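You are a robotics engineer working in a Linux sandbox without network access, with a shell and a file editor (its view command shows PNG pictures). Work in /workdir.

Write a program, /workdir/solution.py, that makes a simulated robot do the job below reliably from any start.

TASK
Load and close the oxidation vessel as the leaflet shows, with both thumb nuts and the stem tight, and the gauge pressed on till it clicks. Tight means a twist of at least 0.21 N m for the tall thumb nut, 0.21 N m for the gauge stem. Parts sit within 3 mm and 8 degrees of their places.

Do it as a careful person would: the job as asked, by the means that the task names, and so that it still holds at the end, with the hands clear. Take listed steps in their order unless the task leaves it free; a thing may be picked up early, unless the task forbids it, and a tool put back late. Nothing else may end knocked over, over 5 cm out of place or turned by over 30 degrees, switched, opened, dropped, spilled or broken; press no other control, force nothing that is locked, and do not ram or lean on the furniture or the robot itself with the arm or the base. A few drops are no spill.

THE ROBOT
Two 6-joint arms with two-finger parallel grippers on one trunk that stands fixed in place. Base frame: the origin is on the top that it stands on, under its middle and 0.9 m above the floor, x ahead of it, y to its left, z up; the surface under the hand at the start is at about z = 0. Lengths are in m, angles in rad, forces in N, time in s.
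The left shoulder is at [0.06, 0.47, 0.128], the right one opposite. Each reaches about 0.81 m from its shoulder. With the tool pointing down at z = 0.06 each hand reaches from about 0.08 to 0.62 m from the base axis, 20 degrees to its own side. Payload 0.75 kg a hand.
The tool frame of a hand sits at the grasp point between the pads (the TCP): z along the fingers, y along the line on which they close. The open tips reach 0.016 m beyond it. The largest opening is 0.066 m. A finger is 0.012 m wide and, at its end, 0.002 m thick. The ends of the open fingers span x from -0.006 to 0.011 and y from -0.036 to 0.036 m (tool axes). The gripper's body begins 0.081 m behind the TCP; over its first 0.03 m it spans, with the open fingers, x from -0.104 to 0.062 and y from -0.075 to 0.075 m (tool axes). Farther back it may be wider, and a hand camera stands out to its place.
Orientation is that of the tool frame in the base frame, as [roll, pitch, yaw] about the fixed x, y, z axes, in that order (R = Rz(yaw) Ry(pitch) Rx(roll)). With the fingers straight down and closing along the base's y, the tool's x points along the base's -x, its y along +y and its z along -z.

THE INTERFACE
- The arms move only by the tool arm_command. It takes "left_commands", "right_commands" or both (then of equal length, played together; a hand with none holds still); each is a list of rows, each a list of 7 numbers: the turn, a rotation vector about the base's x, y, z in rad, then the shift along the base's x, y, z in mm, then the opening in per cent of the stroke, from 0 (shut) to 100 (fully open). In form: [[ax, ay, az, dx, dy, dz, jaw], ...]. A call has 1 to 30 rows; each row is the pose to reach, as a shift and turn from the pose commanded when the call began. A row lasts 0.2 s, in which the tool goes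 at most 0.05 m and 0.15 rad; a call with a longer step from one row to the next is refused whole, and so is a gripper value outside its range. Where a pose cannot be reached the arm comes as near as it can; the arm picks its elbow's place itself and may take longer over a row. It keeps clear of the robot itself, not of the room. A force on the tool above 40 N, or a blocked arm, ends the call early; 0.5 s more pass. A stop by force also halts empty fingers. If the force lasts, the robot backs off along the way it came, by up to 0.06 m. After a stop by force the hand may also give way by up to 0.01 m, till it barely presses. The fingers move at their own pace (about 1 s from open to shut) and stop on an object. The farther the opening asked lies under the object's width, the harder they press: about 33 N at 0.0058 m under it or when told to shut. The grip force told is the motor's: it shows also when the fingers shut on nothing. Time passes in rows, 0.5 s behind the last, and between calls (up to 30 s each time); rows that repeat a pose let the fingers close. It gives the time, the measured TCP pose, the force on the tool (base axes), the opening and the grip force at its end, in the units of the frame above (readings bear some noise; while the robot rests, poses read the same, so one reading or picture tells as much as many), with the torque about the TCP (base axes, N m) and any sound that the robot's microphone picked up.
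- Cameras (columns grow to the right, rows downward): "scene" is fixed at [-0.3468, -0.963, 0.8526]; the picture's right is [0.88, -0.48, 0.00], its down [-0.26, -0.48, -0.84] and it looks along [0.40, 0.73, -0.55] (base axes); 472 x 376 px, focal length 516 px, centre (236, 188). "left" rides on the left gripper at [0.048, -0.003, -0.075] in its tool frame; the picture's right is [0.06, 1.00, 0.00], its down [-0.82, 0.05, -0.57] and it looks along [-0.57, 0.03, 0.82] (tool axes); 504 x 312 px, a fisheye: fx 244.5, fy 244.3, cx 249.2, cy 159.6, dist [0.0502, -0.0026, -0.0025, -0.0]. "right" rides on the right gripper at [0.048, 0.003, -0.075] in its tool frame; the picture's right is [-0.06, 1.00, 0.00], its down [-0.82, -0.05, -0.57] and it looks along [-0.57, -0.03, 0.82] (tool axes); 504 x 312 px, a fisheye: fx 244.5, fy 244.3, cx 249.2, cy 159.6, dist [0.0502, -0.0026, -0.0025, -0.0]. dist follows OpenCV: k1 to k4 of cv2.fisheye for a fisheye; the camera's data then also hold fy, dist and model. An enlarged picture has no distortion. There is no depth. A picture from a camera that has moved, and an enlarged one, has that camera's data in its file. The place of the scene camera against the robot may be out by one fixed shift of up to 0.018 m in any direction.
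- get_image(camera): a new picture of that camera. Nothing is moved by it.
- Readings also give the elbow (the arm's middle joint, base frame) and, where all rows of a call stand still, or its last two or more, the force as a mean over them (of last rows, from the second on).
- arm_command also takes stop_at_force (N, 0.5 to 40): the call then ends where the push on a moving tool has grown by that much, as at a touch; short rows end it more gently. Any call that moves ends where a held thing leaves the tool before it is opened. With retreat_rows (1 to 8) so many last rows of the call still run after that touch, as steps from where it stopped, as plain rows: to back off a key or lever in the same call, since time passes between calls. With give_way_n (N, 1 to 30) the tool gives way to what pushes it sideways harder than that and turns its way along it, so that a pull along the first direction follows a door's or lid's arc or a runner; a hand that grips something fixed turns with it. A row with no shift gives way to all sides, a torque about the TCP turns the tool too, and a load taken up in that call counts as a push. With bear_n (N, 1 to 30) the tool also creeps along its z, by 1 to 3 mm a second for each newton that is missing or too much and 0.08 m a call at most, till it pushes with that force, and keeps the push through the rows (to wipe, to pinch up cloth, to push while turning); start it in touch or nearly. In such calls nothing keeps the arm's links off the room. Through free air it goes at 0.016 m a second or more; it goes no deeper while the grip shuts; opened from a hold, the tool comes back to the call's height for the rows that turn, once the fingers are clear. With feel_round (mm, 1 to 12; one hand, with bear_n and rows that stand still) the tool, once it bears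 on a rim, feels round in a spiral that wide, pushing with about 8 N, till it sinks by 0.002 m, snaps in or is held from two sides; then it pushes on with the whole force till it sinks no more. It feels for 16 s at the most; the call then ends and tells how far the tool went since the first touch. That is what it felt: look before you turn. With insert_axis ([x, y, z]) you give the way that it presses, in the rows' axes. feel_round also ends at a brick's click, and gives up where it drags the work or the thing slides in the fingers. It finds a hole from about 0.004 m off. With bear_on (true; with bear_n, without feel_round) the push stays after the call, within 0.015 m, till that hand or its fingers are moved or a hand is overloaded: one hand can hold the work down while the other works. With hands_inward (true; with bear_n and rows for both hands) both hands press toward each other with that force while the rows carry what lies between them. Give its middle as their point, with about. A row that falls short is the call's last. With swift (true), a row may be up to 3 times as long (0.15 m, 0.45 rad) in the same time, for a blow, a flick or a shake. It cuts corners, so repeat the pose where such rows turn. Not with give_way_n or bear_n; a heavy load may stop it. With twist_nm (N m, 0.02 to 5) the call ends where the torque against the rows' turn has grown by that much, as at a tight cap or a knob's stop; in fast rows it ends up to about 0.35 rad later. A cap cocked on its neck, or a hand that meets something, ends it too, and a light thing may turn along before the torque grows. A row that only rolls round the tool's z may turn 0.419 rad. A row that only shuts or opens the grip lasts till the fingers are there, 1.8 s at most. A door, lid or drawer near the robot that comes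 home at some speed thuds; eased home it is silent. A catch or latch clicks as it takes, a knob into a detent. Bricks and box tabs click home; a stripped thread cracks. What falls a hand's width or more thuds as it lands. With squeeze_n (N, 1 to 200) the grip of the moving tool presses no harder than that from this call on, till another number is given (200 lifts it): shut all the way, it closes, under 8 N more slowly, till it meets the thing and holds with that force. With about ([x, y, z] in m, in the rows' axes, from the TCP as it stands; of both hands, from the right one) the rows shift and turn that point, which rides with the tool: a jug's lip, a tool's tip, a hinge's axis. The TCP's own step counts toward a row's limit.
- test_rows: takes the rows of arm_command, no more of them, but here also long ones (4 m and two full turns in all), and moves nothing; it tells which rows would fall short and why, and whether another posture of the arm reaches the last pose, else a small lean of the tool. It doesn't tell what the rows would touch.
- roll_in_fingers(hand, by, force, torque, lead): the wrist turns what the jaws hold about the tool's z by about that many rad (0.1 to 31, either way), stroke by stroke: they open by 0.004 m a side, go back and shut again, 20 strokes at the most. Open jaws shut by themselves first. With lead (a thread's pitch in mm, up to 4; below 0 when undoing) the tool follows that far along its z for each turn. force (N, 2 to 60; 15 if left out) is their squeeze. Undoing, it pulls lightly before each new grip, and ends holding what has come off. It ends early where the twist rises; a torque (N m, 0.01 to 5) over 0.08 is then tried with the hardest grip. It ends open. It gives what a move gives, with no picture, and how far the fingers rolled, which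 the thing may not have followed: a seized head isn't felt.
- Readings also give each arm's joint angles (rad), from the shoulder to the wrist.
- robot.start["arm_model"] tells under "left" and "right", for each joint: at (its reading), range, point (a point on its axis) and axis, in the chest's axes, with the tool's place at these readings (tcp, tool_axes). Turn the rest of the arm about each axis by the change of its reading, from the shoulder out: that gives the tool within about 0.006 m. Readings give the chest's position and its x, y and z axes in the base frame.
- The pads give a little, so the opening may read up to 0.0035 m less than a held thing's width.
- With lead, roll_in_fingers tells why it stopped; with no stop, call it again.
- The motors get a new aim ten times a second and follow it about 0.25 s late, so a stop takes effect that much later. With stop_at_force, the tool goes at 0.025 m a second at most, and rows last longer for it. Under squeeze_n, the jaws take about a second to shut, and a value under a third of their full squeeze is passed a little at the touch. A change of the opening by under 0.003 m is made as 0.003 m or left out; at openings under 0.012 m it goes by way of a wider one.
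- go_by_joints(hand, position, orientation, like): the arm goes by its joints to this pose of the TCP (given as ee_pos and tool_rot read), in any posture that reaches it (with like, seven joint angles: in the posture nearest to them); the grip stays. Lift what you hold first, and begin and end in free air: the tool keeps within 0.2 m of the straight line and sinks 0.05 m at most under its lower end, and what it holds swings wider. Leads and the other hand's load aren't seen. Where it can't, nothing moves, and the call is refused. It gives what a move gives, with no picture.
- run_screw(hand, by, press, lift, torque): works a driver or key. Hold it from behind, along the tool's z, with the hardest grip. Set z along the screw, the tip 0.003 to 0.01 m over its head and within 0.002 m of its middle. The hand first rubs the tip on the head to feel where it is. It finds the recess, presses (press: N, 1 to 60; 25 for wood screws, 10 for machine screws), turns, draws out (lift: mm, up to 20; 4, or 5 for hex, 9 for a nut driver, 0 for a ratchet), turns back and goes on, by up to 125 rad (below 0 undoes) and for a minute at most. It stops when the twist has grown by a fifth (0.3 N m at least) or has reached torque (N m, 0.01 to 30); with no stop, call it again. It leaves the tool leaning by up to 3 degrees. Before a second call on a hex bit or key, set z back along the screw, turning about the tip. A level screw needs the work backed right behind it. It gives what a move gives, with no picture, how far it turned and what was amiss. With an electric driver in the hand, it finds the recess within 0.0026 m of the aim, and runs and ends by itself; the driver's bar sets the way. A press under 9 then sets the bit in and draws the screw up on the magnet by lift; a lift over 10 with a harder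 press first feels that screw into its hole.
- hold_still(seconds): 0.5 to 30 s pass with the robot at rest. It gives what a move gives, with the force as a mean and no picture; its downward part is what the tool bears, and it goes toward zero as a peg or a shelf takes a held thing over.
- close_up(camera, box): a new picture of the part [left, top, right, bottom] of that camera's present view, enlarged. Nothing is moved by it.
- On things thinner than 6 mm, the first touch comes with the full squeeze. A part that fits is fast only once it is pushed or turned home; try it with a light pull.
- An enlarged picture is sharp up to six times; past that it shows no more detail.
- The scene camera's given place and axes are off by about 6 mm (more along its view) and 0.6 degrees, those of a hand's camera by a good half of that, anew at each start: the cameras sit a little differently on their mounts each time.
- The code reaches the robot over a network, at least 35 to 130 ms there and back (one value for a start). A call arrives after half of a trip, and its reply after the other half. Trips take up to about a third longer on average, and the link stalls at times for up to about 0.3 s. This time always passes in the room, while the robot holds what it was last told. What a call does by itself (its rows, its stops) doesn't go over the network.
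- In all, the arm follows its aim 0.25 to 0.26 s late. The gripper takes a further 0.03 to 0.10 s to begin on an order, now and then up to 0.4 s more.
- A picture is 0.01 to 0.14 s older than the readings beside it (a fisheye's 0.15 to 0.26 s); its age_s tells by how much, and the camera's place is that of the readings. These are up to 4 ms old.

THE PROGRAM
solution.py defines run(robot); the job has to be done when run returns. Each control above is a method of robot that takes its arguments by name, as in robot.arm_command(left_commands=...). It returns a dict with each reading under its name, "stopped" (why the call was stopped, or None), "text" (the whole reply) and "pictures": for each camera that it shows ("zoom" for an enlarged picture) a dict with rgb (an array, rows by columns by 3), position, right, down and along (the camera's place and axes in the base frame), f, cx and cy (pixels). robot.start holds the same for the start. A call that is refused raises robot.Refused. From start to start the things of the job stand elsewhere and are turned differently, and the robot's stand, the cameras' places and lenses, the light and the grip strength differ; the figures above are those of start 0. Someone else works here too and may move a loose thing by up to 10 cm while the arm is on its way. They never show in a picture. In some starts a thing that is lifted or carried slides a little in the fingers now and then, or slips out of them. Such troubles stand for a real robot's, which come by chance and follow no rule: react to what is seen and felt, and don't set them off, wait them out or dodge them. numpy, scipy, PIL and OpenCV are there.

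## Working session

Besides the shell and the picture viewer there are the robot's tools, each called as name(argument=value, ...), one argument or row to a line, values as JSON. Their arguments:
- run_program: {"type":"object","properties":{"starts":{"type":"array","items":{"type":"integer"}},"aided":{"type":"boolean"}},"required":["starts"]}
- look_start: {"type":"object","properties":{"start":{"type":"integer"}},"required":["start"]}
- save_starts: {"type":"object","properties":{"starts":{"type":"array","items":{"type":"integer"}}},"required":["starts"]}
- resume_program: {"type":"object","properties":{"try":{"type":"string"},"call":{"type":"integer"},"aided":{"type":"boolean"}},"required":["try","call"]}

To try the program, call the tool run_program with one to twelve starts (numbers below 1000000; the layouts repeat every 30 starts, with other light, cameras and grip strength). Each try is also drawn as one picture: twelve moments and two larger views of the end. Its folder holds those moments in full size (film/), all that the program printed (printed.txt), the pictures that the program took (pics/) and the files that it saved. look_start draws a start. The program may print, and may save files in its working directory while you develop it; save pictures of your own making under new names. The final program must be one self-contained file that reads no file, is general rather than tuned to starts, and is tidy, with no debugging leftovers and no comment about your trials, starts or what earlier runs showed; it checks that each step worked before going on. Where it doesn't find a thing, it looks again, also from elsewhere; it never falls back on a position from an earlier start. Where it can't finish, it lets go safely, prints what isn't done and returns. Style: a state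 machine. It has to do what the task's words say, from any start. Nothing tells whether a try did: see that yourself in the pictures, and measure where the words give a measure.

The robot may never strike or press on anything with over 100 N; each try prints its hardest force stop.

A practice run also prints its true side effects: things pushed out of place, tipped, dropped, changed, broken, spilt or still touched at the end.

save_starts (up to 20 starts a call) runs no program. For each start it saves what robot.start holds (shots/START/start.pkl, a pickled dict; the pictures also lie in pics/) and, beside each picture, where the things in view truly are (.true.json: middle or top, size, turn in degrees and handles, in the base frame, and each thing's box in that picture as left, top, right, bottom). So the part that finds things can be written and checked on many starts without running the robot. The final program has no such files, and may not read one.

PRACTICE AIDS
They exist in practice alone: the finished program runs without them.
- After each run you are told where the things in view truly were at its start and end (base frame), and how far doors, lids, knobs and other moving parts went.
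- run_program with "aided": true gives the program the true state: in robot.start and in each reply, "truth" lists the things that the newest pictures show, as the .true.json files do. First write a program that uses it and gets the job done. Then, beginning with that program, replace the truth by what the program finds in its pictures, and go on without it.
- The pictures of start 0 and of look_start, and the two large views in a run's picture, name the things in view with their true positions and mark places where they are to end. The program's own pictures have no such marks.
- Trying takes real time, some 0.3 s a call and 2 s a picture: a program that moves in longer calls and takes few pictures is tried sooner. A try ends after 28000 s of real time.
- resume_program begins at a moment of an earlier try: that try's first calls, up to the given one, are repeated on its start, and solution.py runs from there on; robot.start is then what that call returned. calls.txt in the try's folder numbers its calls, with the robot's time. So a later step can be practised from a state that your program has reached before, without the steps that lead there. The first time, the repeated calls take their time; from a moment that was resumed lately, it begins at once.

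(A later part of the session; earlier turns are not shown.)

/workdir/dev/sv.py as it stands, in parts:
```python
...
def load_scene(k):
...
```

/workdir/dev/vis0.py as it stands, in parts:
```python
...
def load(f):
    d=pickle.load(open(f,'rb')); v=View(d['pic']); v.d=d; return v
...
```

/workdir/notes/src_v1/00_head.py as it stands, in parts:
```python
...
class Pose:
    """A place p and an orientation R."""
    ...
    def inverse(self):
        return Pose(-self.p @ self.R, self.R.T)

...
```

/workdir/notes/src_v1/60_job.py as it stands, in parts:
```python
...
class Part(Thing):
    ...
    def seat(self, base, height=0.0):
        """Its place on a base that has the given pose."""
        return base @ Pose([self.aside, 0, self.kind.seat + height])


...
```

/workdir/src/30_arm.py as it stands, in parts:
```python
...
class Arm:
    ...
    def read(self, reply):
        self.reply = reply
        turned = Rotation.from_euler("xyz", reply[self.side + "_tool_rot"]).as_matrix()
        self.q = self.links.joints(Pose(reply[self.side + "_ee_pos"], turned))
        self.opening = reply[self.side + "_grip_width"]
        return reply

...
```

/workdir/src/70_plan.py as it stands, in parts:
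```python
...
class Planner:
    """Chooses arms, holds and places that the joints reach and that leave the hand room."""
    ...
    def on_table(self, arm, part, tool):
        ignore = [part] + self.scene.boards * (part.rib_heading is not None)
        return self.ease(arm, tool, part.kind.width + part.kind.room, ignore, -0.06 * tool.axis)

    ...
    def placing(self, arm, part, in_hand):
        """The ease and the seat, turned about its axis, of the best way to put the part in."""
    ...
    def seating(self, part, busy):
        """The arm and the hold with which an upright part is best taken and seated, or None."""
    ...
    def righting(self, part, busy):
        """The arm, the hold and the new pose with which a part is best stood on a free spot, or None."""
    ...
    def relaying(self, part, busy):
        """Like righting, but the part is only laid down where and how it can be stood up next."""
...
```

```bash
cd /workdir; cat notes/src_v1/60_job.py; cat exp/hooks.py; cat dev/build.py
```

```text
# --------------------------------------------------------------------- job

SURVEY = {"left": [(0.28, 0.14), (0.08, 0.17), (0.16, 0.38), (0.33, 0.42), (0.5, 0.38), (0.46, 0.15)],
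          "right": [(0.48, -0.29), (0.3, -0.3), (0.12, -0.29), (0.08, -0.06), (0.28, -0.04), (0.46, -0.06)]}


def turned(count, span=2 * np.pi, height=0.0):
    return [upright([0, 0, height], span * k / count) for k in range(count)]


class Kind:
    """A kind of part, and how it is held and seated. Lengths are in millimetres.

    width, level: the grip spans so much, so high above the part's bottom.
    deep: how far behind the finger tips it lies. squeeze: in newtons.
    seat: the height of its bottom on its base. entry: the height at which it first meets it.
    drop: it is let go so far above its seat.
    """

    def __init__(self, shape, width, level, deep, squeeze, seat, entry, drop=0, rest=0, wall=0, room=16):
        self.shape, self.squeeze = shape, squeeze
        self.width, self.level, self.deep, self.seat, self.entry, self.drop, self.rest, self.wall, self.room = (
            np.array([width, level, deep, seat, entry, drop, rest, wall, room]) * MM)

    def hold(self, yaw, tilt=0.0):
        """The tool's pose in the part's frame."""
        R = hand_turn(yaw, tilt)
        return Pose(self.level * UP - R @ [3.5 * MM, self.wall, 15.5 * MM - self.deep], R)


KINDS = {
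    "liner": Kind(LINER, 46, 78, 6, 12, seat=20, entry=88),
    "coil": Kind(COIL, 37.6, 71, 3, 6, seat=3, entry=84, drop=15),
    "cover": Kind(COVER, 15, 13.5, 3, 12, seat=80.8, entry=84),
    "spring": Kind(SPRING, 22.4, 9, 4, 6, seat=9, entry=17),
    "ring": Kind(RING, 5.7, 2, 1.5, 12, seat=-13, entry=9, drop=22, rest=16, wall=26.6, room=12),
    "head": Kind(HEAD, 56, 26, 10, 200, seat=92, entry=110),
    "washer": Kind(WASHER, 20, 1, 3.5, 8, seat=98.5, entry=110, drop=3.5, rest=16),
    "nut": Kind(NUT, 27.8, 33, 5, 200, seat=106, entry=110),
    "gasket": Kind(GASKET, 24, 1, 3.5, 8, seat=38.7, entry=50, drop=3.5, rest=16),
    "stem": Kind(STEM, 18.5, 52, 4, 200, seat=46, entry=50),
    "gauge": Kind(GAUGE, 52, 28, 6, 200, seat=50, entry=61),
}


class Part(Thing):
    """A loose part. It goes on its base, so far along the line of the studs."""

    def __init__(self, name, base, aside=0):
        super().__init__(name, KINDS[name].shape)
        self.kind, self.base, self.aside = KINDS[name], base, aside * MM
        self.board = None
        self.in_hand = None
        self.seated = False

    @property
    def lying(self):
        return self.pose.lean > 0.5

    def seat(self, base, height=0.0):
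        """Its place on a base that has the given pose."""
        return base @ Pose([self.aside, 0, self.kind.seat + height])


class Job:
    def __init__(self, robot):
        self.arms = [Arm(robot, side) for side in SURVEY]
        self.room = Room(self.arms)
        self.vessel = Thing("vessel", VESSEL)
        self.shots, self.sightings = [], []
        self.busy = None
        liner, head = Part("liner", self.vessel), Part("head", self.vessel)
        cover, stem = Part("cover", liner), Part("stem", head)
        self.parts = [liner, Part("coil", liner), cover, Part("spring", cover), Part("ring", cover), head,
                      *[Part(name, self.vessel, x) for name in ("washer", "nut") for x in (STUD, -STUD)],
                      Part("gasket", head), stem, Part("gauge", stem)]
        self.room.things += [self.vessel] + self.parts

    def use(self, arm):
        """Takes the other arm out of the way."""
        for other in self.arms:
            if other is not arm and self.busy in (None, other):
                self.room.park(other)
        self.busy = arm
        return arm

    def survey(self):
        for arm in self.arms:
            self.use(arm)
            shots = []
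            for x, y in SURVEY[arm.side]:
                self.room.look_down(arm, np.array([x, y, 0]), (0.42, 0.48, 0.55))
                shots.append(arm.snap(WIDE))
            arm.find_camera(shots)
            self.shots += [(arm, shot) for shot in shots]

    def sight_vessel(self, arm, shot, blur):
        """Adds a picture of the vessel to the calibration; False if it does not show it well."""
        view, known = arm.view(shot), sum(sighting[0] is arm for sighting in self.sightings)
        found = fit(view, VESSEL, [self.vessel.pose], spread(0.03 / (1 + known) ** 0.6, 0.06), tries=8)
        if found.quality < 0.48 or found.count < 200:
            return False
        self.sightings.append((arm, shot[1], view.camera.inverse() @ found.pose, blur))
        self.vessel.pose = calibrate(self.sightings, self.arms, self.vessel.pose)
        return True

    def find_vessel(self):
        rough = spread(0.02, (0.06, 0.06, 0.2))
        fits = [(found.quality * min(found.count, 300), found.pose, arm, shot) for arm, shot in self.shots
                for found in search(arm.view(shot), VESSEL, turned(6, np.pi), rough, keep=1)
                if np.linalg.norm(found.pose.p[:2]) > 0.12]
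        fits.sort(key=lambda entry: -entry[0])
        self.vessel.pose = fits[0][1]
        for _, pose, arm, shot in fits:
            if np.linalg.norm(pose.p - self.vessel.pose.p) < 0.09:
                self.sight_vessel(arm, shot, 2.5)

    def calibrate(self, arm):
        """Looks at the vessel in postures that differ as much as they can."""
        self.use(arm)
        point = self.vessel.pose.p * [1, 1, 0] + 0.06 * UP
        poses = [pose for distance in (0.33, 0.39, 0.46) for pose, slant in self.room.outlooks(arm, point, distance)
                 if slant < 0.75]
        angles = np.array([arm.joints(pose) for pose in poses]) * [2, 2, 2, 2, 2, 1]
        chosen = [np.linalg.norm(angles - angles.mean(0), axis=1).argmin()]
        while len(chosen) < 9:
            chosen.append(np.linalg.norm(angles[:, None] - angles[chosen], axis=2).min(1).argmax())
        seen = 0
        for k in chosen[:1] + sorted(chosen[1:6], key=lambda k: angles[k, 5]) + chosen[6:]:
            if seen < 6:
                self.room.go(arm, poses[k])
                seen += self.sight_vessel(arm, arm.snap(arm.box_round(self.vessel.skin, 0.03 if seen else 0.055)), 1)
        if seen < 3:
            raise Trouble("the %s camera does not find the vessel" % arm.side)

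    # ---- seeing

    def hiding(self, part, shift=None):
        """The things near a part that may hide some of it."""
        shift = shift or Pose()
        return [(thing.shape, shift @ thing.pose) for thing in [self.vessel] + self.parts
                if thing is not part and thing.pose is not None
                and np.linalg.norm(thing.middle - part.middle) < thing.shape.size + part.shape.size + 0.03]

    def sight(self, arm, part, doubt):
        """Fits a resting part again from where the hand is; False if it is not there."""
        view = arm.look(part.skin, 0.006 + 2.5 * doubt)
        spin = (0.04, 0.04, 10 * doubt) if part.lying else (0.012, 0.012, 10 * doubt)
        found = fit(view, part.shape, [part.pose], spread((doubt, doubt, 2 * MM), spin), self.hiding(part))
        if found.quality > 0.3:
            part.pose = found.pose
        return found.quality > 0.3

    def stack(self):
        """The vessel and all that is seated on it, as one shape."""
        shape = VESSEL
        for part in self.parts:
            if part.seated and part.name != "coil":
                shape = shape.plus(part.shape, self.vessel.pose.inverse() @ part.pose)
        return shape

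    def sight_held(self, arm, part, view, doubt, others=()):
        tool = arm.pose
        stiffness = spread((doubt, 0.5 * MM, doubt), (0.015, 30 * doubt, 0.03), tool.R)
        found = fit(view, part.shape, [tool @ part.in_hand], stiffness, others)
        if found.quality > 0.25:
            part.in_hand = tool.inverse() @ found.pose
        return found.quality > 0.25

    # ---- planning

    def ease(self, arm, tool, opening, load, ignore, back):
        """How well a pose and the way into it suit the arm; below zero they do not."""
        poses = [tool.moved(back * t) for t in (0, 0.3, 1)]
        if not all(arm.reaches(pose) for pose in poses):
            return -1.0
        gap = min(self.room.clearance(arm, pose, opening, load, ignore) for pose in poses)
        q = arm.joints(tool)
        return min(gap / 0.012, 1.0) * (0.4 + min(np.min([q - LOWEST, HIGHEST - q]), 0.6)) if gap > 0 else gap

    def grasps(self, arm, part, tilt):
        """The holds by which the arm can take the part, with their ease."""
        kind, yaws = part.kind, np.arange(24) * np.pi / 12
        if part.lying:
            low = part.pose.R.T @ -UP
            yaws = [np.arctan2(low[1], low[0]) + np.pi * (tilt > 0)]
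        elif part.name == "head":
            yaws = np.array([1, 3, 0.7, 2.7, 1.3, 3.3]) * np.pi / 2
        elif part.board is not None:
            yaws = part.board - part.pose.yaw + np.array([1, 3, 0.85, 2.85, 1.15, 3.15]) * np.pi / 2
        for yaw in yaws:
            tool = part.pose @ kind.hold(yaw, tilt)
            ease = self.ease(arm, tool, min(kind.width + kind.room, 0.066), None, [part], -0.06 * tool.axis)
            if ease > 0:
                yield ease, yaw

    def placings(self, arm, part, in_hand):
        """The seats, turned about their axis, into which the arm can put the part, with their ease."""
        seat = part.seat(upright(part.base.pose.p, part.base.pose.yaw))
        count = 2 if part.name == "head" else 24
        above = max(part.kind.entry - part.kind.seat, 0) + 0.01
        stack = [self.vessel] + [other for other in self.parts if other.seated]
        for k in range(count):
            tool = seat.moved(0, UP * 2 * np.pi * k / count) @ in_hand.inverse()
            ease = self.ease(arm, tool.up(part.kind.drop + 0.004), min(part.kind.width + 0.008, 0.066), None,
                             [part, part.base] + stack * (part.name in ("liner", "coil", "cover", "spring", "ring")), above * UP)
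            if ease > 0:
                yield ease, 2 * np.pi * k / count

    def plan(self, part):
        """The arm and the hold with which the part is best taken and seated."""
        plans = []
        for tilts in ([0], [15, -15], [30, -30], [45, -45]):
            for arm, tilt in itertools.product(self.arms, np.radians(tilts)):
                for ease, yaw in sorted(self.grasps(arm, part, tilt))[-2:]:
                    hold = part.kind.hold(yaw, tilt)
                    best = max(self.placings(arm, part, hold.inverse()), default=None)
                    if best:
                        plans.append((min(ease, best[0]) + 0.3 * (ease + best[0]) + 0.1 * (arm is self.busy)
                                      - 0.6 * abs(tilt), arm, hold))
            if plans and max(plan[0] for plan in plans) > 0.6:
                break
        if not plans:
            raise Trouble("no arm can take the %s to its place" % part.name)
        return max(plans, key=lambda plan: plan[0])[1:]

    def spots(self, part):
        """Free places on the table where a part can be stood, the handiest first."""
        grid = np.array(list(itertools.product(np.arange(0.14, 0.5, 0.025), np.arange(-0.36, 0.45, 0.025), [0])))
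        gap = np.min([self.room.distance(grid + height * UP, [part], table=False) for height in (0.005, 0.04, 0.085)], 0)
        handy = 6 * np.minimum(gap, 0.075) - np.linalg.norm(grid - part.middle, axis=1) - 0.5 * abs(grid[:, 0] - 0.3)
        return [grid[k] for k in np.argsort(-handy) if gap[k] > 0.04]

    def standing(self, arm, part, in_hand, spots):
        """The best upright pose on one of the spots in which the arm can put the part down."""
        best = (0.0, None)
        for rank, spot in enumerate(spots):
            for k in range(12):
                pose = upright(spot, k * np.pi / 6)
                tool = pose @ in_hand.inverse()
                ease = self.ease(arm, tool, part.kind.width + part.kind.room, None, [part], -0.06 * tool.axis) - 0.01 * rank
                if ease > best[0]:
                    best = ease, pose
            if best[0] > 0.7 - 0.02 * rank:
                break
        return best

    def plan_standing(self, part):
        """The arm and the hold with which a lying part is best stood up."""
        plans = []
        spots = part.spots = self.spots(part)[:60:3]
        for arm, side, slant in itertools.product(self.arms, (1, -1), np.radians([0, 20, 35, 50])):
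            tilt = side * (part.pose.lean - slant)
            for ease, yaw in self.grasps(arm, part, tilt):
                hold = part.kind.hold(yaw, tilt)
                best = self.standing(arm, part, hold.inverse(), spots)[0]
                if best > 0:
                    plans.append((min(ease, best) + 0.3 * (ease + best) + 0.1 * (arm is self.busy) - 0.3 * abs(slant - 0.6), arm, hold))
        if not plans:
            raise Trouble("no arm can stand the %s up" % part.name)
        return max(plans, key=lambda plan: plan[0])[1:]

    # ---- handling

    def stand(self, arm, part):
        pose = self.standing(arm, part, part.in_hand, part.spots)[1]
        load = part.in_hand.at(part.shape.skin())
        self.room.go(arm, pose.up(0.025) @ part.in_hand.inverse(), load, speed=0.15, exact=True)
        for doubt in (2 * MM, 1 * MM):
            if not self.sight_held(arm, part, arm.look(arm.pose.at(load)), doubt):
                raise Trouble("the %s has left the hand" % part.name)
            held = arm.pose @ part.in_hand
            log("standing", held.p, np.degrees(held.lean))
            if held.lean < 0.02:
                break
            arm.approach(Pose(pose.p + 0.012 * UP, swing(held.axis, UP) @ held.R) @ part.in_hand.inverse(), 4 * MM)
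        arm.push(-((arm.pose @ part.in_hand).p[2] + 0.007) * UP)
        log("stood", (arm.pose @ part.in_hand).p, np.degrees((arm.pose @ part.in_hand).lean))
        self.release(arm, part)
        part.pose = upright(part.pose.p * [1, 1, 0], part.pose.yaw)

    def grasp(self, arm, part, hold):
        kind = part.kind
        self.use(arm)
        arm.open_to(kind.width + kind.room)
        tool = part.pose @ hold
        near = 0.006 + max((tool.at([0, 0, 15.5 * MM]) - part.skin) @ tool.axis)

        def target(doubt):
            if not self.sight(arm, part, doubt):
                raise Trouble("the %s is not where it was" % part.name)
            if part.name == "head" or part.lying:
                return part.pose @ hold
            return Pose(part.pose.at(kind.level * UP) - tool.R @ hold.local(kind.level * UP), tool.R)

        self.room.go(arm, tool.moved(-(near + 0.035) * tool.axis), exact=True)
        goal = target(0.006)
        for _ in range(3):
            arm.approach(goal.moved(-near * goal.axis), 1.1 * MM, 3)
            goal = target(0.002)
            miss = arm.pose.local(goal.p)
            log("grasp miss", miss * 1000, near)
            if np.hypot(*miss[:2]) < 1.6 * MM:
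                break
        arm.aim = arm.q
        arm.move(arm.pose.moved((miss[2] - 1.2 * MM) * arm.pose.axis), 0.05, rest=1)
        goal = target(0.001)
        miss = arm.pose.local(goal.p)
        log("grasp miss", miss * 1000)
        if miss[2] > 0.8 * MM:
            arm.move(arm.pose.moved(miss[2] * goal.axis))
        arm.open_to(0, squeeze_n=kind.squeeze)
        log("closed", arm.opening, arm.reply[arm.side + "_grip_force"], arm.pose.local(goal.p) * 1000)
        part.in_hand = arm.pose.inverse() @ part.pose
        part.in_hand.p[1] += kind.wall - part.in_hand.at(kind.level * UP)[1]
        arm.move(arm.pose.up(0.04), 0.08, rest=1)
        part.pose = None
        view = arm.look((arm.pose @ part.in_hand).at(part.shape.skin()))
        seen = self.sight_held(arm, part, view, 2 * MM)
        log("held", arm.opening, part.in_hand.at(kind.level * UP) * 1000, np.degrees(turn_vector(part.in_hand.R @ hold.R)))
        if not seen or abs(arm.opening - kind.width) > 0.006:
            raise Trouble("the %s is not in the hand" % part.name)

    def over_seat(self, arm, part, base, height):
        """The tool's pose that holds the part, turned as it is, so high above its seat."""
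        held, seat = arm.pose @ part.in_hand, part.seat(base, height)
        R = swing(held.axis, UP) @ held.R
        if part.name == "head":
            R = turn(UP * wrap(seat.yaw - Pose(R=R).yaw, np.pi)) @ R
        return Pose(seat.p, R) @ part.in_hand.inverse()

    def sight_both(self, arm, part, doubt):
        """Fits the held part and its base in one picture; gives the base's pose as seen from here."""
        held, stack = arm.pose @ part.in_hand, self.stack()
        seat = part.seat(part.base.pose, part.kind.entry - part.kind.seat)
        view = arm.look(np.vstack([held.at(part.shape.skin()), seat.at(0.035 * np.vstack([np.eye(3), -np.eye(3)]))]))
        if not self.sight_held(arm, part, view, doubt / 2, [(stack, self.seen)]):
            raise Trouble("the %s has left the hand" % part.name)
        held = arm.pose @ part.in_hand
        found = fit(view, stack, [self.seen], spread(doubt, 0.01), [(part.shape, held)])
        if found.quality < 0.25:
            raise Trouble("the vessel is not seen")
        self.seen = found.pose
        return self.seen @ self.vessel.pose.inverse() @ part.base.pose

    def carry(self, arm, part):
        _, yaw = max(self.placings(arm, part, part.in_hand))
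        seat = part.seat(upright(part.base.pose.p, part.base.pose.yaw), part.kind.entry - part.kind.seat + 0.012)
        if part.name in ("ring", "head"):
            seat.p[2] = 0.13
        self.room.go(arm, seat.moved(0, yaw * UP) @ part.in_hand.inverse(), part.in_hand.at(part.shape.skin()),
                     speed=0.15, exact=True)
        self.seen = self.vessel.pose

    def align(self, arm, part):
        """Brings the part just over its entry; gives the pose of its base."""
        height = part.kind.entry - part.kind.seat + 0.004
        for k in range(5):
            base = self.sight_both(arm, part, 3 * MM if k == 0 else 1.5 * MM)
            held = arm.pose @ part.in_hand
            miss = part.seat(base, height).p - held.p
            log("miss", miss * 1000, np.degrees(held.lean))
            if k == 4 or np.linalg.norm(miss * [1, 1, 0.1]) < (0.55 + 0.12 * k) * MM and held.lean < 0.02 + 0.005 * k:
                break
            arm.approach(self.over_seat(arm, part, base, height), 0.55 * MM if k else 0.8 * MM, 4, part.in_hand.p)
        return base

    def lower(self, arm, part, base, press=0.004):
        """Lowers the part to its seat; gives how far above that it came to rest."""
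        kind, arm.aim = part.kind, arm.q
        for height in (kind.entry - kind.seat - 0.009, kind.drop):
            if height >= kind.drop:
                way = part.seat(base, height).p[2] - (arm.pose @ part.in_hand).p[2]
                goal = arm.pose.up(way)
                arm.push((way - press * (height == 0)) * UP)
                log("lowered", (arm.pose.p - goal.p) * 1000, arm.reply[arm.side + "_wrist_force"])
                base = self.sight_both(arm, part, 2 * MM)
                log("  seen", ((arm.pose @ part.in_hand).p - part.seat(base).p) * 1000)
                if arm.pose.p[2] - goal.p[2] > 0.004:
                    break
        return arm.pose.p[2] - goal.p[2]

    def release(self, arm, part):
        part.pose = arm.pose @ part.in_hand
        arm.open_to(part.kind.width + part.kind.room / 2, squeeze_n=200)
        part.in_hand = None
        tool = arm.pose
        arm.move(tool.moved(-0.04 * tool.axis), 0.08)
        arm.open_to(0.066)

    def inspect(self, arm, part):
        """Where the part lies against its seat, in the vessel's frame."""
        stack = self.stack()
        shift = self.seen @ self.vessel.pose.inverse()
        seat = part.seat(shift @ upright(part.base.pose.p, part.base.pose.yaw))
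        view = arm.look(np.vstack([seat.at(part.shape.skin()), seat.at(0.035 * np.vstack([np.eye(3), -np.eye(3)]))]))
        vessel = fit(view, stack, [self.seen], spread(3 * MM, 0.01), [(part.shape, seat)]).pose
        seat = part.seat(vessel @ self.vessel.pose.inverse() @ upright(part.base.pose.p, part.base.pose.yaw))
        found = fit(view, part.shape, [seat], spread((2 * MM, 2 * MM, 5 * MM), (0.05, 0.05, 0.03)), [(stack, vessel)], tries=6)
        part.pose = self.vessel.pose @ vessel.inverse() @ found.pose
        log("inspect", part.name, found.quality, seat.local(found.pose.p) * 1000, np.degrees(found.pose.lean), "z", part.pose.p[2])
        return found
import pickle,base64,time,os
np.set_printoptions(precision=4,suppress=True,linewidth=200)
DEV=dict(n=0,fits=[],calls=0,log=open('log.txt','w'),robot=None)
def log(*a): print('[%d]'%DEV['calls'],*a,file=DEV['log'],flush=True)
class Spy:
    def __init__(s,robot): s.robot=robot; s.start=robot.start; s.Refused=robot.Refused; s.truth={}; s.note(robot.start)
    def note(s,r):
        seen={}
        for t in r.get('truth',[]): seen.setdefault(t['name'],[]).append(t)
        s.truth.update(seen); s.latest=seen
    def __getattr__(s,name):
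        def call(**k):
            r=getattr(s.robot,name)(**k); DEV['calls']+=1; s.note(r)
            if r.get('stopped'): log('STOP',name,r['stopped'])
            for key,val in r.items():
                if 'reach' in key or 'sound' in key or 'heard' in key or 'short' in key: log('NOTE',name,key,val)
            return r
        return call
    def __getstate__(s): return {}
    def __setstate__(s,d): pass
def shape_name(shape): return next((k for k,v in globals().items() if v is shape),'mix')
_fit=fit
def fit(view,shape,guesses,stiffness,others=(),tries=4):
    f=_fit(view,shape,guesses,stiffness,others,tries)
    if tries>2:
        DEV['n']+=1; nm='f%03d_%s'%(DEV['n'],shape_name(shape)); os.makedirs('fits',exist_ok=True)
        g=min(guesses,key=lambda g:np.linalg.norm(turn_vector(f.pose.R@g.R.T)))
        log(nm,'q %.2f n %d'%(f.quality,f.count),'p',np.round(f.pose.p*1000,1),'d',np.round((f.pose.at(shape.middle)-g.at(shape.middle))*1000,1),'lean %.1f'%np.degrees(f.pose.lean))
        P=lambda p:(p.p,p.R)
        pickle.dump(dict(png=cv2.imencode('.png',view.rgb)[1],f=view.f,centre=view.centre,free=np.packbits(view.free),camera=P(view.camera),shape=shape_name(shape),bodies=shape.bodies,guesses=[P(g) for g in guesses],stiffness=stiffness,others=[(o.bodies,P(p)) for o,p in others],pose=P(f.pose),quality=f.quality,truth=getattr(DEV['robot'],'latest',None)),open('fits/%s.pkl'%nm,'wb'))
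    return f
def spy(robot): DEV['robot']=Spy(robot); return DEV['robot']
NAMES={'liner':'glass liner','coil':'copper coil','cover':'white liner cover','spring':'hold-down spring','ring':'black seal ring','head':'steel vessel head','washer':'steel washer','nut':'tall thumb nut','gasket':'copper gasket','stem':'gauge stem','gauge':'pressure gauge'}
def use_truth(job,truth):
    t=truth['leaflet'][0]; L=upright([*t['centre'][:2],0],np.radians(t['yaw']))
    job.room.leaflet=Pose(L.at([0,-.0965,0]),L.R@turn(-np.pi/2*UP)@turn([0,-.42,0]))
    used={}
    for p in job.parts:
        T=truth.get(NAMES[p.name],[]); k=used[p.name]=used.get(p.name,-1)+1
        if k>=len(T): continue
        t=T[k]
        if t['tilt']==0: p.pose=upright([*t['centre'][:2],t['foot_top_z'][0]],np.radians(t['yaw']))
        else:
            best=None
            for arm,shot in job.shots:
                v=arm.view(shot)
                if v.sees(v.pixel(np.array(t['centre']))):
                    gs=[Pose(t['centre']-R@p.shape.middle,R) for R in[turn(a*UP)@turn([0,np.radians(t['tilt']),0]) for a in np.arange(0,6.28,.3)]]
                    f=_fit(v,p.shape,gs,spread(.004,.1),tries=4)
                    if best is None or f.quality*f.count>best.quality*best.count: best=f
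            p.pose=best.pose
        if p.kind.rest: p.board=np.radians(truth['peg board' if p.name=='gasket' else 'rib board'][0]['yaw'])
    add_boards(job,truth)
def dump(x):
    if isinstance(x,Pose): return ('Pose',x.p,x.R)
    if isinstance(x,Arm): return ('Arm',x.side)
    if isinstance(x,(list,tuple)): return ('L',[dump(y) for y in x])
    if x is None or isinstance(x,(int,float,str,bool,np.ndarray,np.floating,np.bool_)): return ('V',x)
    if isinstance(x,dict) and 'rgb' in x: return ('Pic',{**x,'rgb':cv2.imencode('.jpg',x['rgb'],[1,92])[1]})
    return None
def undump(d,job):
    k=d[0]
    if k=='Pic': return {**d[1],'rgb':cv2.imdecode(d[1]['rgb'],1)}
    return Pose(d[1],d[2]) if k=='Pose' else next(a for a in job.arms if a.side==d[1]) if k=='Arm' else [undump(y,job) for y in d[1]] if k=='L' else d[1]
def owners(job): return [job,job.room,job.vessel,*job.arms,*job.parts]
SKIP={'arms','parts','things','shape','kind','base','name'}
def checkpoint(job,tag):
    D=[{k:dump(v) for k,v in vars(o).items() if k not in SKIP and dump(v) is not None and not(k=='shots' and not tag.startswith('cal'))} for o in owners(job)]
    S={k:v for k,v in job.arms[0].robot.start.items() if k!='truth'}; S['pictures']={k:{**p,'rgb':None} for k,p in S['pictures'].items()}
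    pickle.dump((DEV['calls'],S,D,DEV['robot'].truth),open('cp_%s.pkl'%tag,'wb')); log('CHECKPOINT',tag,DEV['calls'])
def restore(robot):
    r=spy(robot); fresh=robot.start['clock']<.01
    for blob in globals().get('STATES',[]):
        calls,S,D,truth=pickle.loads(base64.b64decode(blob))
        if not fresh or np.allclose(S['right_ee_pos'],robot.start['right_ee_pos'],atol=.001): break
    else: return Job(r),r
    r.truth=truth
    if not fresh: DEV['calls'],r.start=calls,S
    job=Job(r)
    for o,d in zip(owners(job),D):
        for k,v in d.items():
            if not(fresh and k in('q','aim','slack','opening','jaw','reply','busy')): setattr(o,k,undump(v,job))
    if job.vessel.pose is not None and job.vessel not in job.room.things: job.room.things.append(job.vessel)
    add_boards(job,truth)
    return job,r
def add_boards(job,truth):
    for nm,L,W,H in(('rib board',190,76,8),('peg board',220,60,8)):
        if nm in truth and not any(t.name==nm for t in job.room.things):
            t=truth[nm][0]; job.room.things.append(Thing(nm,Shape(*[body(PLAIN,0,0,W/2+3,0,W/2+3,1,0,1,at=(x,0)) for x in np.linspace(W/2-L/2,L/2-W/2,6)]),upright([*t['centre'][:2],0],np.radians(t['yaw']))))
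_follow=Arm.follow
def follow(self,poses,*a,**k):
    q0=self.q; ok=_follow(self,poses,*a,**k); g=poses[-1]; e=turn_vector(self.pose.R@g.R.T)
    if np.linalg.norm(e)>.035: log('      big miss',self.side,((self.pose.p-g.p)*1000).round(1),np.degrees(e).round(1),'q0',q0.round(2),'q',self.q.round(2),'dq',((self.q-self.joints(g))*1000).round())
    return ok
Arm.follow=follow
def refresh(job,p,arm,old):
    job.room.look_down(arm,old.p*[1,1,0],(.3,.36,.42)); arm.snap(WIDE)
    T=DEV['robot'].latest.get(NAMES[p.name],[]); log('REFIND',T)
    t=min(T,key=lambda t:np.linalg.norm(t['centre']-old.p))
    p.pose=old.moved(np.r_[(t['centre']-old.at(p.shape.middle))[:2],0])
def take(job,p):
    for k in range(2):
        arm,hold=(job.plan_standing if p.lying else job.plan)(p); log('PLAN',p.name,arm.side,np.degrees(np.pi-hold.lean).round(),arm.joints(p.pose@hold).round(2)); old=p.pose
        try: job.grasp(arm,p,hold); return arm
        except Trouble as e:
            if 'not where' not in str(e) or k: raise
            refresh(job,p,arm,old)
def bring(job,p,tag):
    if p.lying: job.stand(take(job,p),p); checkpoint(job,tag+'_stood')
    arm=take(job,p); job.carry(arm,p)
    base=job.align(arm,p); checkpoint(job,tag+'_aligned'); return arm,base
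def do_part(job,p,tag):
    arm,base=bring(job,p,tag)
    job.lower(arm,p,base); job.release(arm,p); job.inspect(arm,p); p.seated=True; checkpoint(job,tag)
    log('TRUTH',DEV['robot'].latest.get(NAMES[p.name]))
import sys,glob,base64,pickle
# usage: build.py [extra files...]  -> solution.py = src/*.py + extras
parts=[open(f).read().strip('\n') for f in sorted(glob.glob('/workdir/src/*.py'))]
for f in sys.argv[1:]:
    parts.append('STATES=globals().get("STATES",[])+[%r]'%base64.b64encode(open(f,'rb').read()) if f.endswith('.pkl') else open(f).read().strip('\n'))
open('/workdir/solution.py','w').write('\n\n\n'.join(parts)+'\n')
compile(open('/workdir/solution.py').read(),'solution.py','exec')
```

```bash
cd /workdir; cat dev/lib.py dev/sv.py dev/t_find.py dev/t_plan.py dev/show.py; cat exp/e10.py exp/e11.py; ls runs | tail -30; ls cal | head -50
```

```text
import pickle,glob,sys,os,json,time
for _f in sorted(glob.glob('/workdir/src/*.py')): exec(compile(open(_f).read(),_f,'exec'))
sys.path.insert(0,'/workdir/dev')
from mont import mont
np.set_printoptions(precision=4,suppress=True,linewidth=200)
def rpy(v): return Rotation.from_euler('xyz',v).as_matrix()
def rawcam(p): return Pose(p['position'],Rotation.from_matrix(np.array([p['right'],p['down'],p['along']]).T).as_matrix())
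def overlay(v,items,sc=1,gamma=1.0,crop=False):
    im=(255*(v.rgb[:,:,::-1]/255.)**gamma).astype(np.uint8)
    im=cv2.resize(im,None,fx=sc,fy=sc,interpolation=cv2.INTER_CUBIC); U=[]
    for k,it in enumerate(items):
        o=Outline(v,*it,spacing=4/sc**.5); U.append(o.pixels)
        for p,w,l in zip(o.pixels,o.warm,o.light):
            x,y=np.round((p+.5)*sc-.5).astype(int)
            cv2.rectangle(im,(x,y),(x,y),(255,0,255) if w else (255,255,0) if l else [(0,230,0),(0,0,255)][k%2],-1)
    if crop and len(np.vstack(U)):
        U=np.vstack(U)*sc; a=np.maximum(U.min(0)-20,0).astype(int); b=(U.max(0)+20).astype(int); im=im[a[1]:b[1],a[0]:b[0]]
    return im
def load_survey(d):
    X=pickle.load(open(d+'/survey.pkl','rb')); S,M,shots=X[:3]
    class R: start=S
    arms={s:Arm(R,s) for s in('left','right')}
    for s,a in arms.items(): a.find_camera([sh for t,sh in shots if t==s])
    if len(X)>3:
        for s,a in arms.items(): a.errors=X[3][s]
    return S,arms,shots,X[4:]
# helpers: load a saved survey (runs 022-024) into the current classes
exec(open('/workdir/dev/lib.py').read()); os.chdir('/tmp')
if 'log' not in globals():
    def log(*a):
        if os.environ.get('V'): print(*a)
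NAMES={'liner':'glass liner','coil':'copper coil','cover':'white liner cover','spring':'hold-down spring','ring':'black seal ring','head':'steel vessel head','washer':'steel washer','nut':'tall thumb nut','gasket':'copper gasket','stem':'gauge stem','gauge':'pressure gauge'}
def calfile(k): return sorted(glob.glob('/workdir/runs/02[234]_start%d/snaps.pkl'%k))[-1].replace('snaps','cp_cal')
def load_scene(k):
    calls,S,D,_=pickle.load(open(calfile(k),'rb'))
    class R: start=S
    arms=[Arm(R,s) for s in('left','right')]
    def un(d):
        if d[0]=='Pic': return {**d[1],'rgb':cv2.imdecode(d[1]['rgb'],1)}
        return Pose(d[1],d[2]) if d[0]=='Pose' else arms[d[1]=='right'] if d[0]=='Arm' else [un(y) for y in d[1]] if d[0]=='L' else d[1]
    for a,d in zip(arms,D[3:5]):
        for key in('mount','errors'): setattr(a,key,un(d[key]))
    sc=Scene(arms); sc.vessel.pose=un(D[2]['pose']); sc.shots=un(D[0]['shots']); T={}
    for side,box,seen in pickle.load(open(calfile(k).replace('cp_cal','snaps'),'rb')):
        for nm,ts in seen.items():
            for t in ts:
                L=T.setdefault(nm,[])
                if not any(np.linalg.norm(np.subtract(t['centre'],u['centre']))<.01 for u in L): L.append(t)
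    sc.truth=T
    return sc
exec(open('/workdir/dev/sv.py').read())
for k in range(int(sys.argv[1]),30,int(sys.argv[2])):
    sc=load_scene(k); t0=time.time(); L=[]
    def log(*a): L.append(a)
    sc.leaflet,_=find_leaflet([a.view(s) for a,s in sc.shots],sc.vessel.pose); sc.locate(sc.parts,sc.shots)
    bad=[]
    for p in sc.parts:
        if p.pose is None: bad.append(p.name+' MISSING'); continue
        t=min(sc.truth[NAMES[p.name]],key=lambda t:np.linalg.norm(t['centre']-p.middle)); d=(p.middle-t['centre'])*1000
        if np.linalg.norm(d)>13 or abs(np.degrees(p.pose.lean)-t['tilt'])>14 or p.name=='head' and abs(wrap(p.pose.yaw-np.radians(t['yaw']),np.pi))>.1: bad.append('%s %s %d/%d'%(p.name,d.round(),np.degrees(p.pose.lean),t['tilt']))
        if len(p.kind.ribs) and (p.rib_heading is None or abs(wrap(p.rib_heading-np.pi/2-np.radians(t['yaw'])))>.1): bad.append('%s rib %s'%(p.name,p.rib_heading))
    print(k,round(time.time()-t0),bad)
    pickle.dump(([(p.pose and (p.pose.p,p.pose.R),p.rib_heading) for p in sc.parts],[b.pose and (b.pose.p,b.pose.R) for b in sc.boards],(sc.leaflet.p,sc.leaflet.R),L),open('/workdir/cal/found%d.pkl'%k,'wb'))
exec(open('/workdir/dev/lib.py').read()); os.chdir('/tmp'); exec(open('/workdir/exp/hooks.py').read())
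for f in sys.argv[1:]:
    blob=open('/workdir/'+f,'rb').read(); STATES=[base64.b64encode(blob)]
    class R: start=pickle.loads(blob)[1]; Refused=None
    job,r=restore(R)
    for p in job.parts:
        t=time.time()
        try:
            if p.lying:
                arm,hold=job.plan_standing(p); tool=p.pose@hold; p.pose=job.standing(arm,p,hold.inverse(),p.spots)[1]
                print(' stand',p.name,arm.side,arm.joints(tool).round(2),np.degrees(np.pi-hold.lean).round(),p.pose.p,round(time.time()-t,1))
            arm,hold=job.plan(p); tool=p.pose@hold; print(p.name,arm.side,arm.joints(tool).round(2),np.degrees(np.pi-hold.lean).round(),round(time.time()-t,1))
        except Trouble as e: print(e)
        p.pose=p.seat(p.base.pose); p.seated=True
# show.py RUN cols width fit-numbers...  : overlays of logged fits
exec(open('/workdir/dev/lib.py').read())
def load_fit(f):
    d=pickle.load(open(f,'rb')); c=d['centre']+.5
    v=View(dict(rgb=cv2.imdecode(d['png'],1),f=d['f'],cx=c[0],cy=c[1]),Pose(*d['camera'])); v.free=np.unpackbits(d['free']).reshape(504,504)
    d['view']=v; d['S']=Shape(*d['bodies']); d['O']=[(Shape(*b),Pose(*p)) for b,p in d['others']]; d['G']=[Pose(*g) for g in d['guesses']]; d['P']=Pose(*d['pose'])
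    return d
def rundir(r): return sorted(glob.glob('/workdir/runs/%s*'%r))[-1]
if __name__=='__main__':
    R=rundir(sys.argv[1]); ims=[]
    for n in sys.argv[4:]:
        raw=n.endswith('r'); ds=[load_fit(glob.glob(R+'/fits/f%03d_*'%int(k))[0]) for k in n.rstrip('r').split('+')]
        sc=max(1,int(sys.argv[3])/504)
        im=overlay(ds[0]['view'],[] if raw else [(d['S'],d['P'],d['O']) for d in ds],sc,gamma=.85)
        cv2.putText(im,'%s q%.2f'%(n,ds[0]['quality']),(5,20),0,.7,(0,0,255),2); ims.append(im)
    mont(ims,'/workdir/view/m.png',int(sys.argv[2]),w=int(sys.argv[3]))
def tz(p): 
    T=DEV['robot'].latest.get(NAMES[p.name],[]); return [(t['centre'],t['yaw'],t['tilt'],t['foot_top_z']) for t in T]
def screw(job,p,tag):
    arm,base=bring(job,p,tag); arm.aim=arm.q
    for d in (.010,.006):
        arm.push(-d*UP); base=job.sight_both(arm,p,2*MM)
        log('pushed',((arm.pose@p.in_hand).p-p.seat(base).p)*1000,arm.reply[arm.side+'_wrist_force'],tz(p))
    checkpoint(job,tag+'_on')
    for k in range(10):
        r=arm.read(arm.robot.roll_in_fingers(hand=arm.side,by=6.3,lead=1.25,torque=.3)); arm.aim=arm.q
        log('ROLL',arm.pose.p,arm.q.round(2),arm.opening,{k:v for k,v in r.items() if not k.startswith(('left_','right_','chest','truth','text','pictures'))})
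        arm.look(p.seat(base).at(p.shape.skin()),.02); log('   ',tz(p))
        if 'tight' in r['text'] or r['stopped']: break
    print(r['text'][-600:])
    arm.jaw=100.; arm.open_to(p.kind.width+.016); arm.move(arm.pose.up(.04),.08,rest=1); job.inspect(arm,p); p.seated=True; checkpoint(job,tag)
def run(robot):
    job,r=restore(robot)
    try:
        if job.vessel.pose is None:
            job.survey(); job.calibrate(); use_truth(job,r.truth); checkpoint(job,'cal')
        x=robot.start['right_ee_pos'][0]
        todo=[0,2,3,4,5,6,8] if abs(x-.2852)<.002 else [5,10,11] if abs(x-.3457)<.002 else [6,8]
        if todo[0]: KINDS['head'].seat=.088
        if todo[0]==6: KINDS['washer'].seat=.088; KINDS['washer'].drop=.012
        for i in todo:
            p=job.parts[i]
            if not p.seated: (screw if p.name in('nut','stem') else do_part)(job,p,'p%d'%i)
    except Trouble as e: print('TROUBLE',e)
_snap=Arm.snap
def snap(self,box):
    s=_snap(self,box); DEV.setdefault('snaps',[]).append((self.side,tuple(box),DEV['robot'].latest)); return s
Arm.snap=snap
_send=Arm.send
def send(self,orders,**k):
    ok=_send(self,orders,**k); DEV.setdefault('sends',[]).append((self.side,orders[0],orders[-1],self.slack,self.q,ok)); return ok
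Arm.send=send
def run(robot):
    job,r=restore(robot); t=time.process_time()
    try:
        job.survey(); job.find_vessel()
        for a in job.arms[::-1]: job.calibrate(a)
    except Trouble as e: print('TROUBLE',e)
    pickle.dump(DEV['snaps'],open('snaps.pkl','wb')); pickle.dump(DEV['sends'],open('sends.pkl','wb'))
    checkpoint(job,'cal'); print(len(job.sightings),job.vessel.pose.p)
022_start10
022_start11
022_start2
022_start3
022_start4
022_start5
022_start6
022_start7
022_start8
022_start9
023_start12
023_start13
023_start14
023_start15
023_start16
023_start17
023_start18
023_start19
023_start7
023_start8
024_start20
024_start21
024_start22
024_start23
024_start24
024_start25
024_start26
024_start27
024_start28
024_start29
0.pkl
4.pkl
found0.pkl
found1.pkl
found10.pkl
found11.pkl
found12.pkl
found13.pkl
found14.pkl
found15.pkl
found16.pkl
found17.pkl
found18.pkl
found19.pkl
found2.pkl
found20.pkl
found21.pkl
found22.pkl
found23.pkl
found24.pkl
found25.pkl
found26.pkl
found27.pkl
found28.pkl
found29.pkl
found3.pkl
found4.pkl
found5.pkl
found6.pkl
found7.pkl
found8.pkl
found9.pkl
```

View /workdir/start0/pics/000_scene.png

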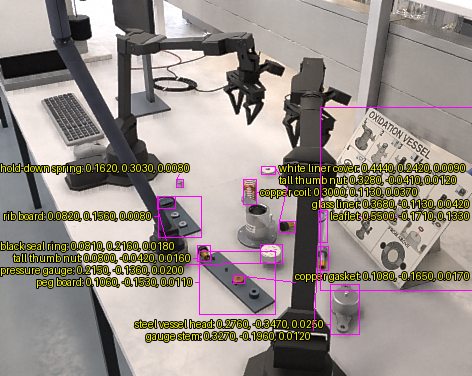

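```bash
cd /workdir; cat >> dev/sv.py <<'EOF'
def load_found(k):
    sc=load_scene(k); P,B,L,_=pickle.load(open('/workdir/cal/found%d.pkl'%k,'rb'))
    for p,(pose,rib) in zip(sc.parts,P): p.pose=p.last_seen=pose and Pose(*pose); p.rib_heading=rib
    for b,pose in zip(sc.boards,B): b.pose=pose and Pose(*pose)
    sc.leaflet=Pose(*L); return sc
EOF
cat > dev/t_plan.py <<'EOF'
exec(open('/workdir/dev/sv.py').read())
ks=range(int(sys.argv[1]),30,int(sys.argv[2]))
for k in ks:
    sc=load_found(k); pl=Planner(sc); out=[]; busy=None; T0=time.time()
    for p in sc.parts:
        t=time.time(); s=''
        for _ in range(3):
            plan=None if p.lying else pl.seating(p,busy)
            if plan: break
            plan=pl.righting(p,busy); tag='R'
            if not plan: plan=pl.relaying(p,busy); tag='L'
            if not plan: s+='FAIL '; break
            busy,hold,p.pose=plan; p.rib_heading=None; s+='%s%s%d '%(tag,busy.side[0],np.degrees(np.pi-hold.lean).round())
        else: plan=None
        if plan:
            busy,hold=plan[:2]; take=pl.on_table(busy,p,p.pose@hold); put=pl.placing(busy,p,hold.inverse())[0]
            tl=np.degrees(np.pi-hold.lean).round()
            s+='%s%s'%(busy.side[0],'%d'%tl if tl else '')+(' (%.2f %.2f)'%(take,put) if min(take,put)<.35 else '')
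        out.append('%s:%s'%(p.name[:4],s))
        p.pose=p.seat(); p.seated=True
    print(k,'%.0fs'%(time.time()-T0),' | '.join(out),flush=True)
EOF
export OMP_NUM_THREADS=1 OPENBLAS_NUM_THREADS=1; (python3 dev/t_plan.py 0 2 > /tmp/p0.txt 2>&1 & python3 dev/t_plan.py 1 2 > /tmp/p1.txt 2>&1; wait); cat /tmp/p0.txt /tmp/p1.txt | sort -n
```

```text
0 5s line:r | coil:l | cove:l | spri:l | ring:l | head:r | wash:l | wash:l15 (1.00 0.29) | nut:Lr102 Rl39 l | nut:FAIL  | gask:r | stem:Rr71 r | gaug:r30
1 5s line:r | coil:l15 | cove:l | spri:l | ring:l | head:r | wash:l | wash:l15 (1.00 0.27) | nut:FAIL  | nut:Rr60 r | gask:r | stem:Lr116 Rr50 r | gaug:r
2 7s line:r | coil:l | cove:l | spri:l | ring:l | head:r | wash:l | wash:l (1.00 0.22) | nut:Rr42 Rr0 Rr0  | nut:Rr58 r | gask:r | stem:Lr135 Rr50 Rr0  | gaug:r15
3 6s line:l15 | coil:l15 | cove:l15 | spri:l15 | ring:l | head:r | wash:l | wash:r15 (0.63 0.35) | nut:Rr55 Rr0 Rr0  | nut:Lr90 Rr39 r | gask:r | stem:Rr51 r | gaug:r15
4 11s line:l | coil:l | cove:r | spri:l | ring:l | head:r | wash:l15 (0.42 0.35) | wash:l (0.99 0.21) | nut:Rr57 Rr0 Rr0  | nut:Rl49 Rl0 Rl0  | gask:r | stem:Lr98 Rr50 Rr0  | gaug:r15
5 7s line:l15 | coil:l15 | cove:l15 | spri:l15 | ring:r | head:r | wash:l | wash:r | nut:Rr54 Rr0 Rr0  | nut:Ll79 Rl49 Rl0  | gask:r | stem:FAIL  | gaug:r15
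6 9s line:l15 | coil:l15 | cove:l15 | spri:l15 | ring:l | head:r | wash:r15 (0.67 0.33) | wash:r | nut:Lr88 Rr39 Rr0  | nut:Lr102 Rr39 r | gask:r | stem:Ll117 Rl50 Rl0  | gaug:r15
7 7s line:l | coil:l | cove:l | spri:l15 | ring:l | head:Rr0 r30 | wash:l | wash:l (0.99 0.31) | nut:Lr119 Rr49 Rr0  | nut:Ll111 Rl49 l | gask:l15 | stem:FAIL  | gaug:r30
8 9s line:r | coil:l15 | cove:l15 | spri:l15 | ring:l | head:r | wash:l | wash:r | nut:Lr93 Rr49 Rr0  | nut:Ll60 Rl39 Rl0  | gask:r | stem:Rr72 Rr0 Rr0  | gaug:r30
9 7s line:l | coil:l | cove:l | spri:l15 | ring:l | head:r | wash:l15 | wash:l (1.00 0.33) | nut:Rr55 Rr0 Rr0  | nut:Rr43 r | gask:r | stem:Rl56 l | gaug:r
10 8s line:l15 | coil:l15 | cove:l15 | spri:l15 | ring:l | head:r | wash:l | wash:l30 (1.00 0.27) | nut:Rr42 Rr0 Rr0  | nut:Lr104 Rr49 r | gask:r | stem:Lr95 Rr50 r | gaug:r15
11 7s line:l15 | coil:l15 | cove:l15 | spri:r | ring:l | head:r | wash:l | wash:l30 (0.99 0.27) | nut:Rr35 Rr0 Rr0  | nut:Rr50 r | gask:r | stem:Lr117 Rr50 r | gaug:r30
12 6s line:l | coil:l | cove:l | spri:l | ring:l | head:r | wash:l | wash:l (0.96 0.22) | nut:Ll79 Rl49 l | nut:Ll104 Rl49 Rl0  | gask:r | stem:FAIL  | gaug:r15
13 3s line:l | coil:l | cove:r15 | spri:l | ring:l | head:r15 | wash:l | wash:l15 | nut:FAIL  | nut:Rr54 r | gask:r15 | stem:FAIL  | gaug:r30
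14 5s line:l30 | coil:l15 | cove:l15 | spri:r15 | ring:l | head:r | wash:l | wash:l30 (0.61 0.28) | nut:Lr86 Rr39 Rr0  | nut:FAIL  | gask:r | stem:FAIL  | gaug:r15
15 11s line:l | coil:l | cove:l | spri:l15 | ring:l | head:r45 | wash:l | wash:l (1.00 0.30) | nut:Rr43 Rr0 Rr0  | nut:Lr85 Rr39 Rr0  | gask:l15 | stem:Lr95 Rr50 Rr0  | gaug:l15
16 7s line:l15 | coil:l15 | cove:l (0.29 0.65) | spri:r15 | ring:l | head:r | wash:l | wash:r15 (0.88 0.35) | nut:Rl56 l | nut:Lr65 Rr49 r | gask:r | stem:Lr137 Rr50 r | gaug:r
17 7s line:l | coil:l | cove:l | spri:l | ring:l | head:r | wash:l | wash:l (0.93 0.23) | nut:Lr128 Rr49 Rr0  | nut:Rr44 r | gask:r | stem:Lr137 Rr50 Rr0  | gaug:r30
18 7s line:l | coil:l | cove:l | spri:l | ring:l | head:l15 | wash:l | wash:l | nut:Rr38 Rr0 Rr0  | nut:Ll84 Rl49 l | gask:l | stem:Rl57 l | gaug:r45
19 6s line:l | coil:l | cove:l (0.21 1.00) | spri:l (0.26 1.00) | ring:l | head:l | wash:l | wash:l | nut:Ll88 Rl39 l | nut:Rl60 l | gask:l | stem:Ll96 Rl50 l | gaug:l
20 6s line:l15 | coil:r15 | cove:l15 | spri:l15 | ring:l | head:r | wash:l | wash:l30 (1.00 0.26) | nut:Rr52 Rr0 Rr0  | nut:FAIL  | gask:r | stem:Rr52 r | gaug:r15
21 6s line:l15 | coil:l | cove:l | spri:l15 | ring:l | head:r | wash:l | wash:l30 (0.96 0.29) | nut:Lr115 Rr39 Rr0  | nut:FAIL  | gask:r | stem:FAIL  | gaug:r15
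22 7s line:l | coil:l | cove:l | spri:l | ring:l | head:l15 | wash:l | wash:l | nut:Rr56 Rr0 Rr0  | nut:FAIL  | gask:r15 | stem:FAIL  | gaug:r30
23 8s line:l | coil:l | cove:l | spri:l | ring:l | head:l (0.30 0.85) | wash:l | wash:l (0.97 0.30) | nut:Ll91 Rl39 l | nut:Rl43 l | gask:l | stem:Lr97 Rr60 Rr0  | gaug:r30
24 8s line:l15 | coil:l15 | cove:l15 | spri:l15 | ring:l | head:r | wash:l (1.00 0.34) | wash:r15 (0.71 0.35) | nut:Lr81 Rr49 Rr0  | nut:Rr50 r | gask:r | stem:Lr115 Rr50 r | gaug:r15
25 7s line:l | coil:l | cove:l | spri:l | ring:l | head:r | wash:l | wash:l (0.96 0.22) | nut:Rr50 Rr0 Rr0  | nut:Rr53 r | gask:r | stem:FAIL  | gaug:r15
26 6s line:r | coil:l | cove:l | spri:l | ring:l | head:r | wash:l | wash:l (1.00 0.28) | nut:Ll62 Rl49 l | nut:Rr52 r | gask:r | stem:Rr60 Rr0 Rr0  | gaug:r15
27 5s line:l15 | coil:l | cove:l | spri:l | ring:l | head:r30 | wash:l | wash:l (1.00 0.29) | nut:Ll126 Rl49 l | nut:Rl60 l | gask:l | stem:Rl71 l | gaug:r30
28 7s line:l | coil:r15 | cove:l | spri:l | ring:l | head:r | wash:l | wash:l (0.67 0.24) | nut:Rr56 Rr0 Rr0  | nut:Rr34 r | gask:r | stem:Ll95 Rl50 l | gaug:r15
29 6s line:l | coil:l | cove:l | spri:l | ring:l | head:r30 | wash:l | wash:l (1.00 0.30) | nut:Ll81 Rl39 l | nut:Rl49 l | gask:r30 | stem:Lr117 Rr50 Rr0  | gaug:r30
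```

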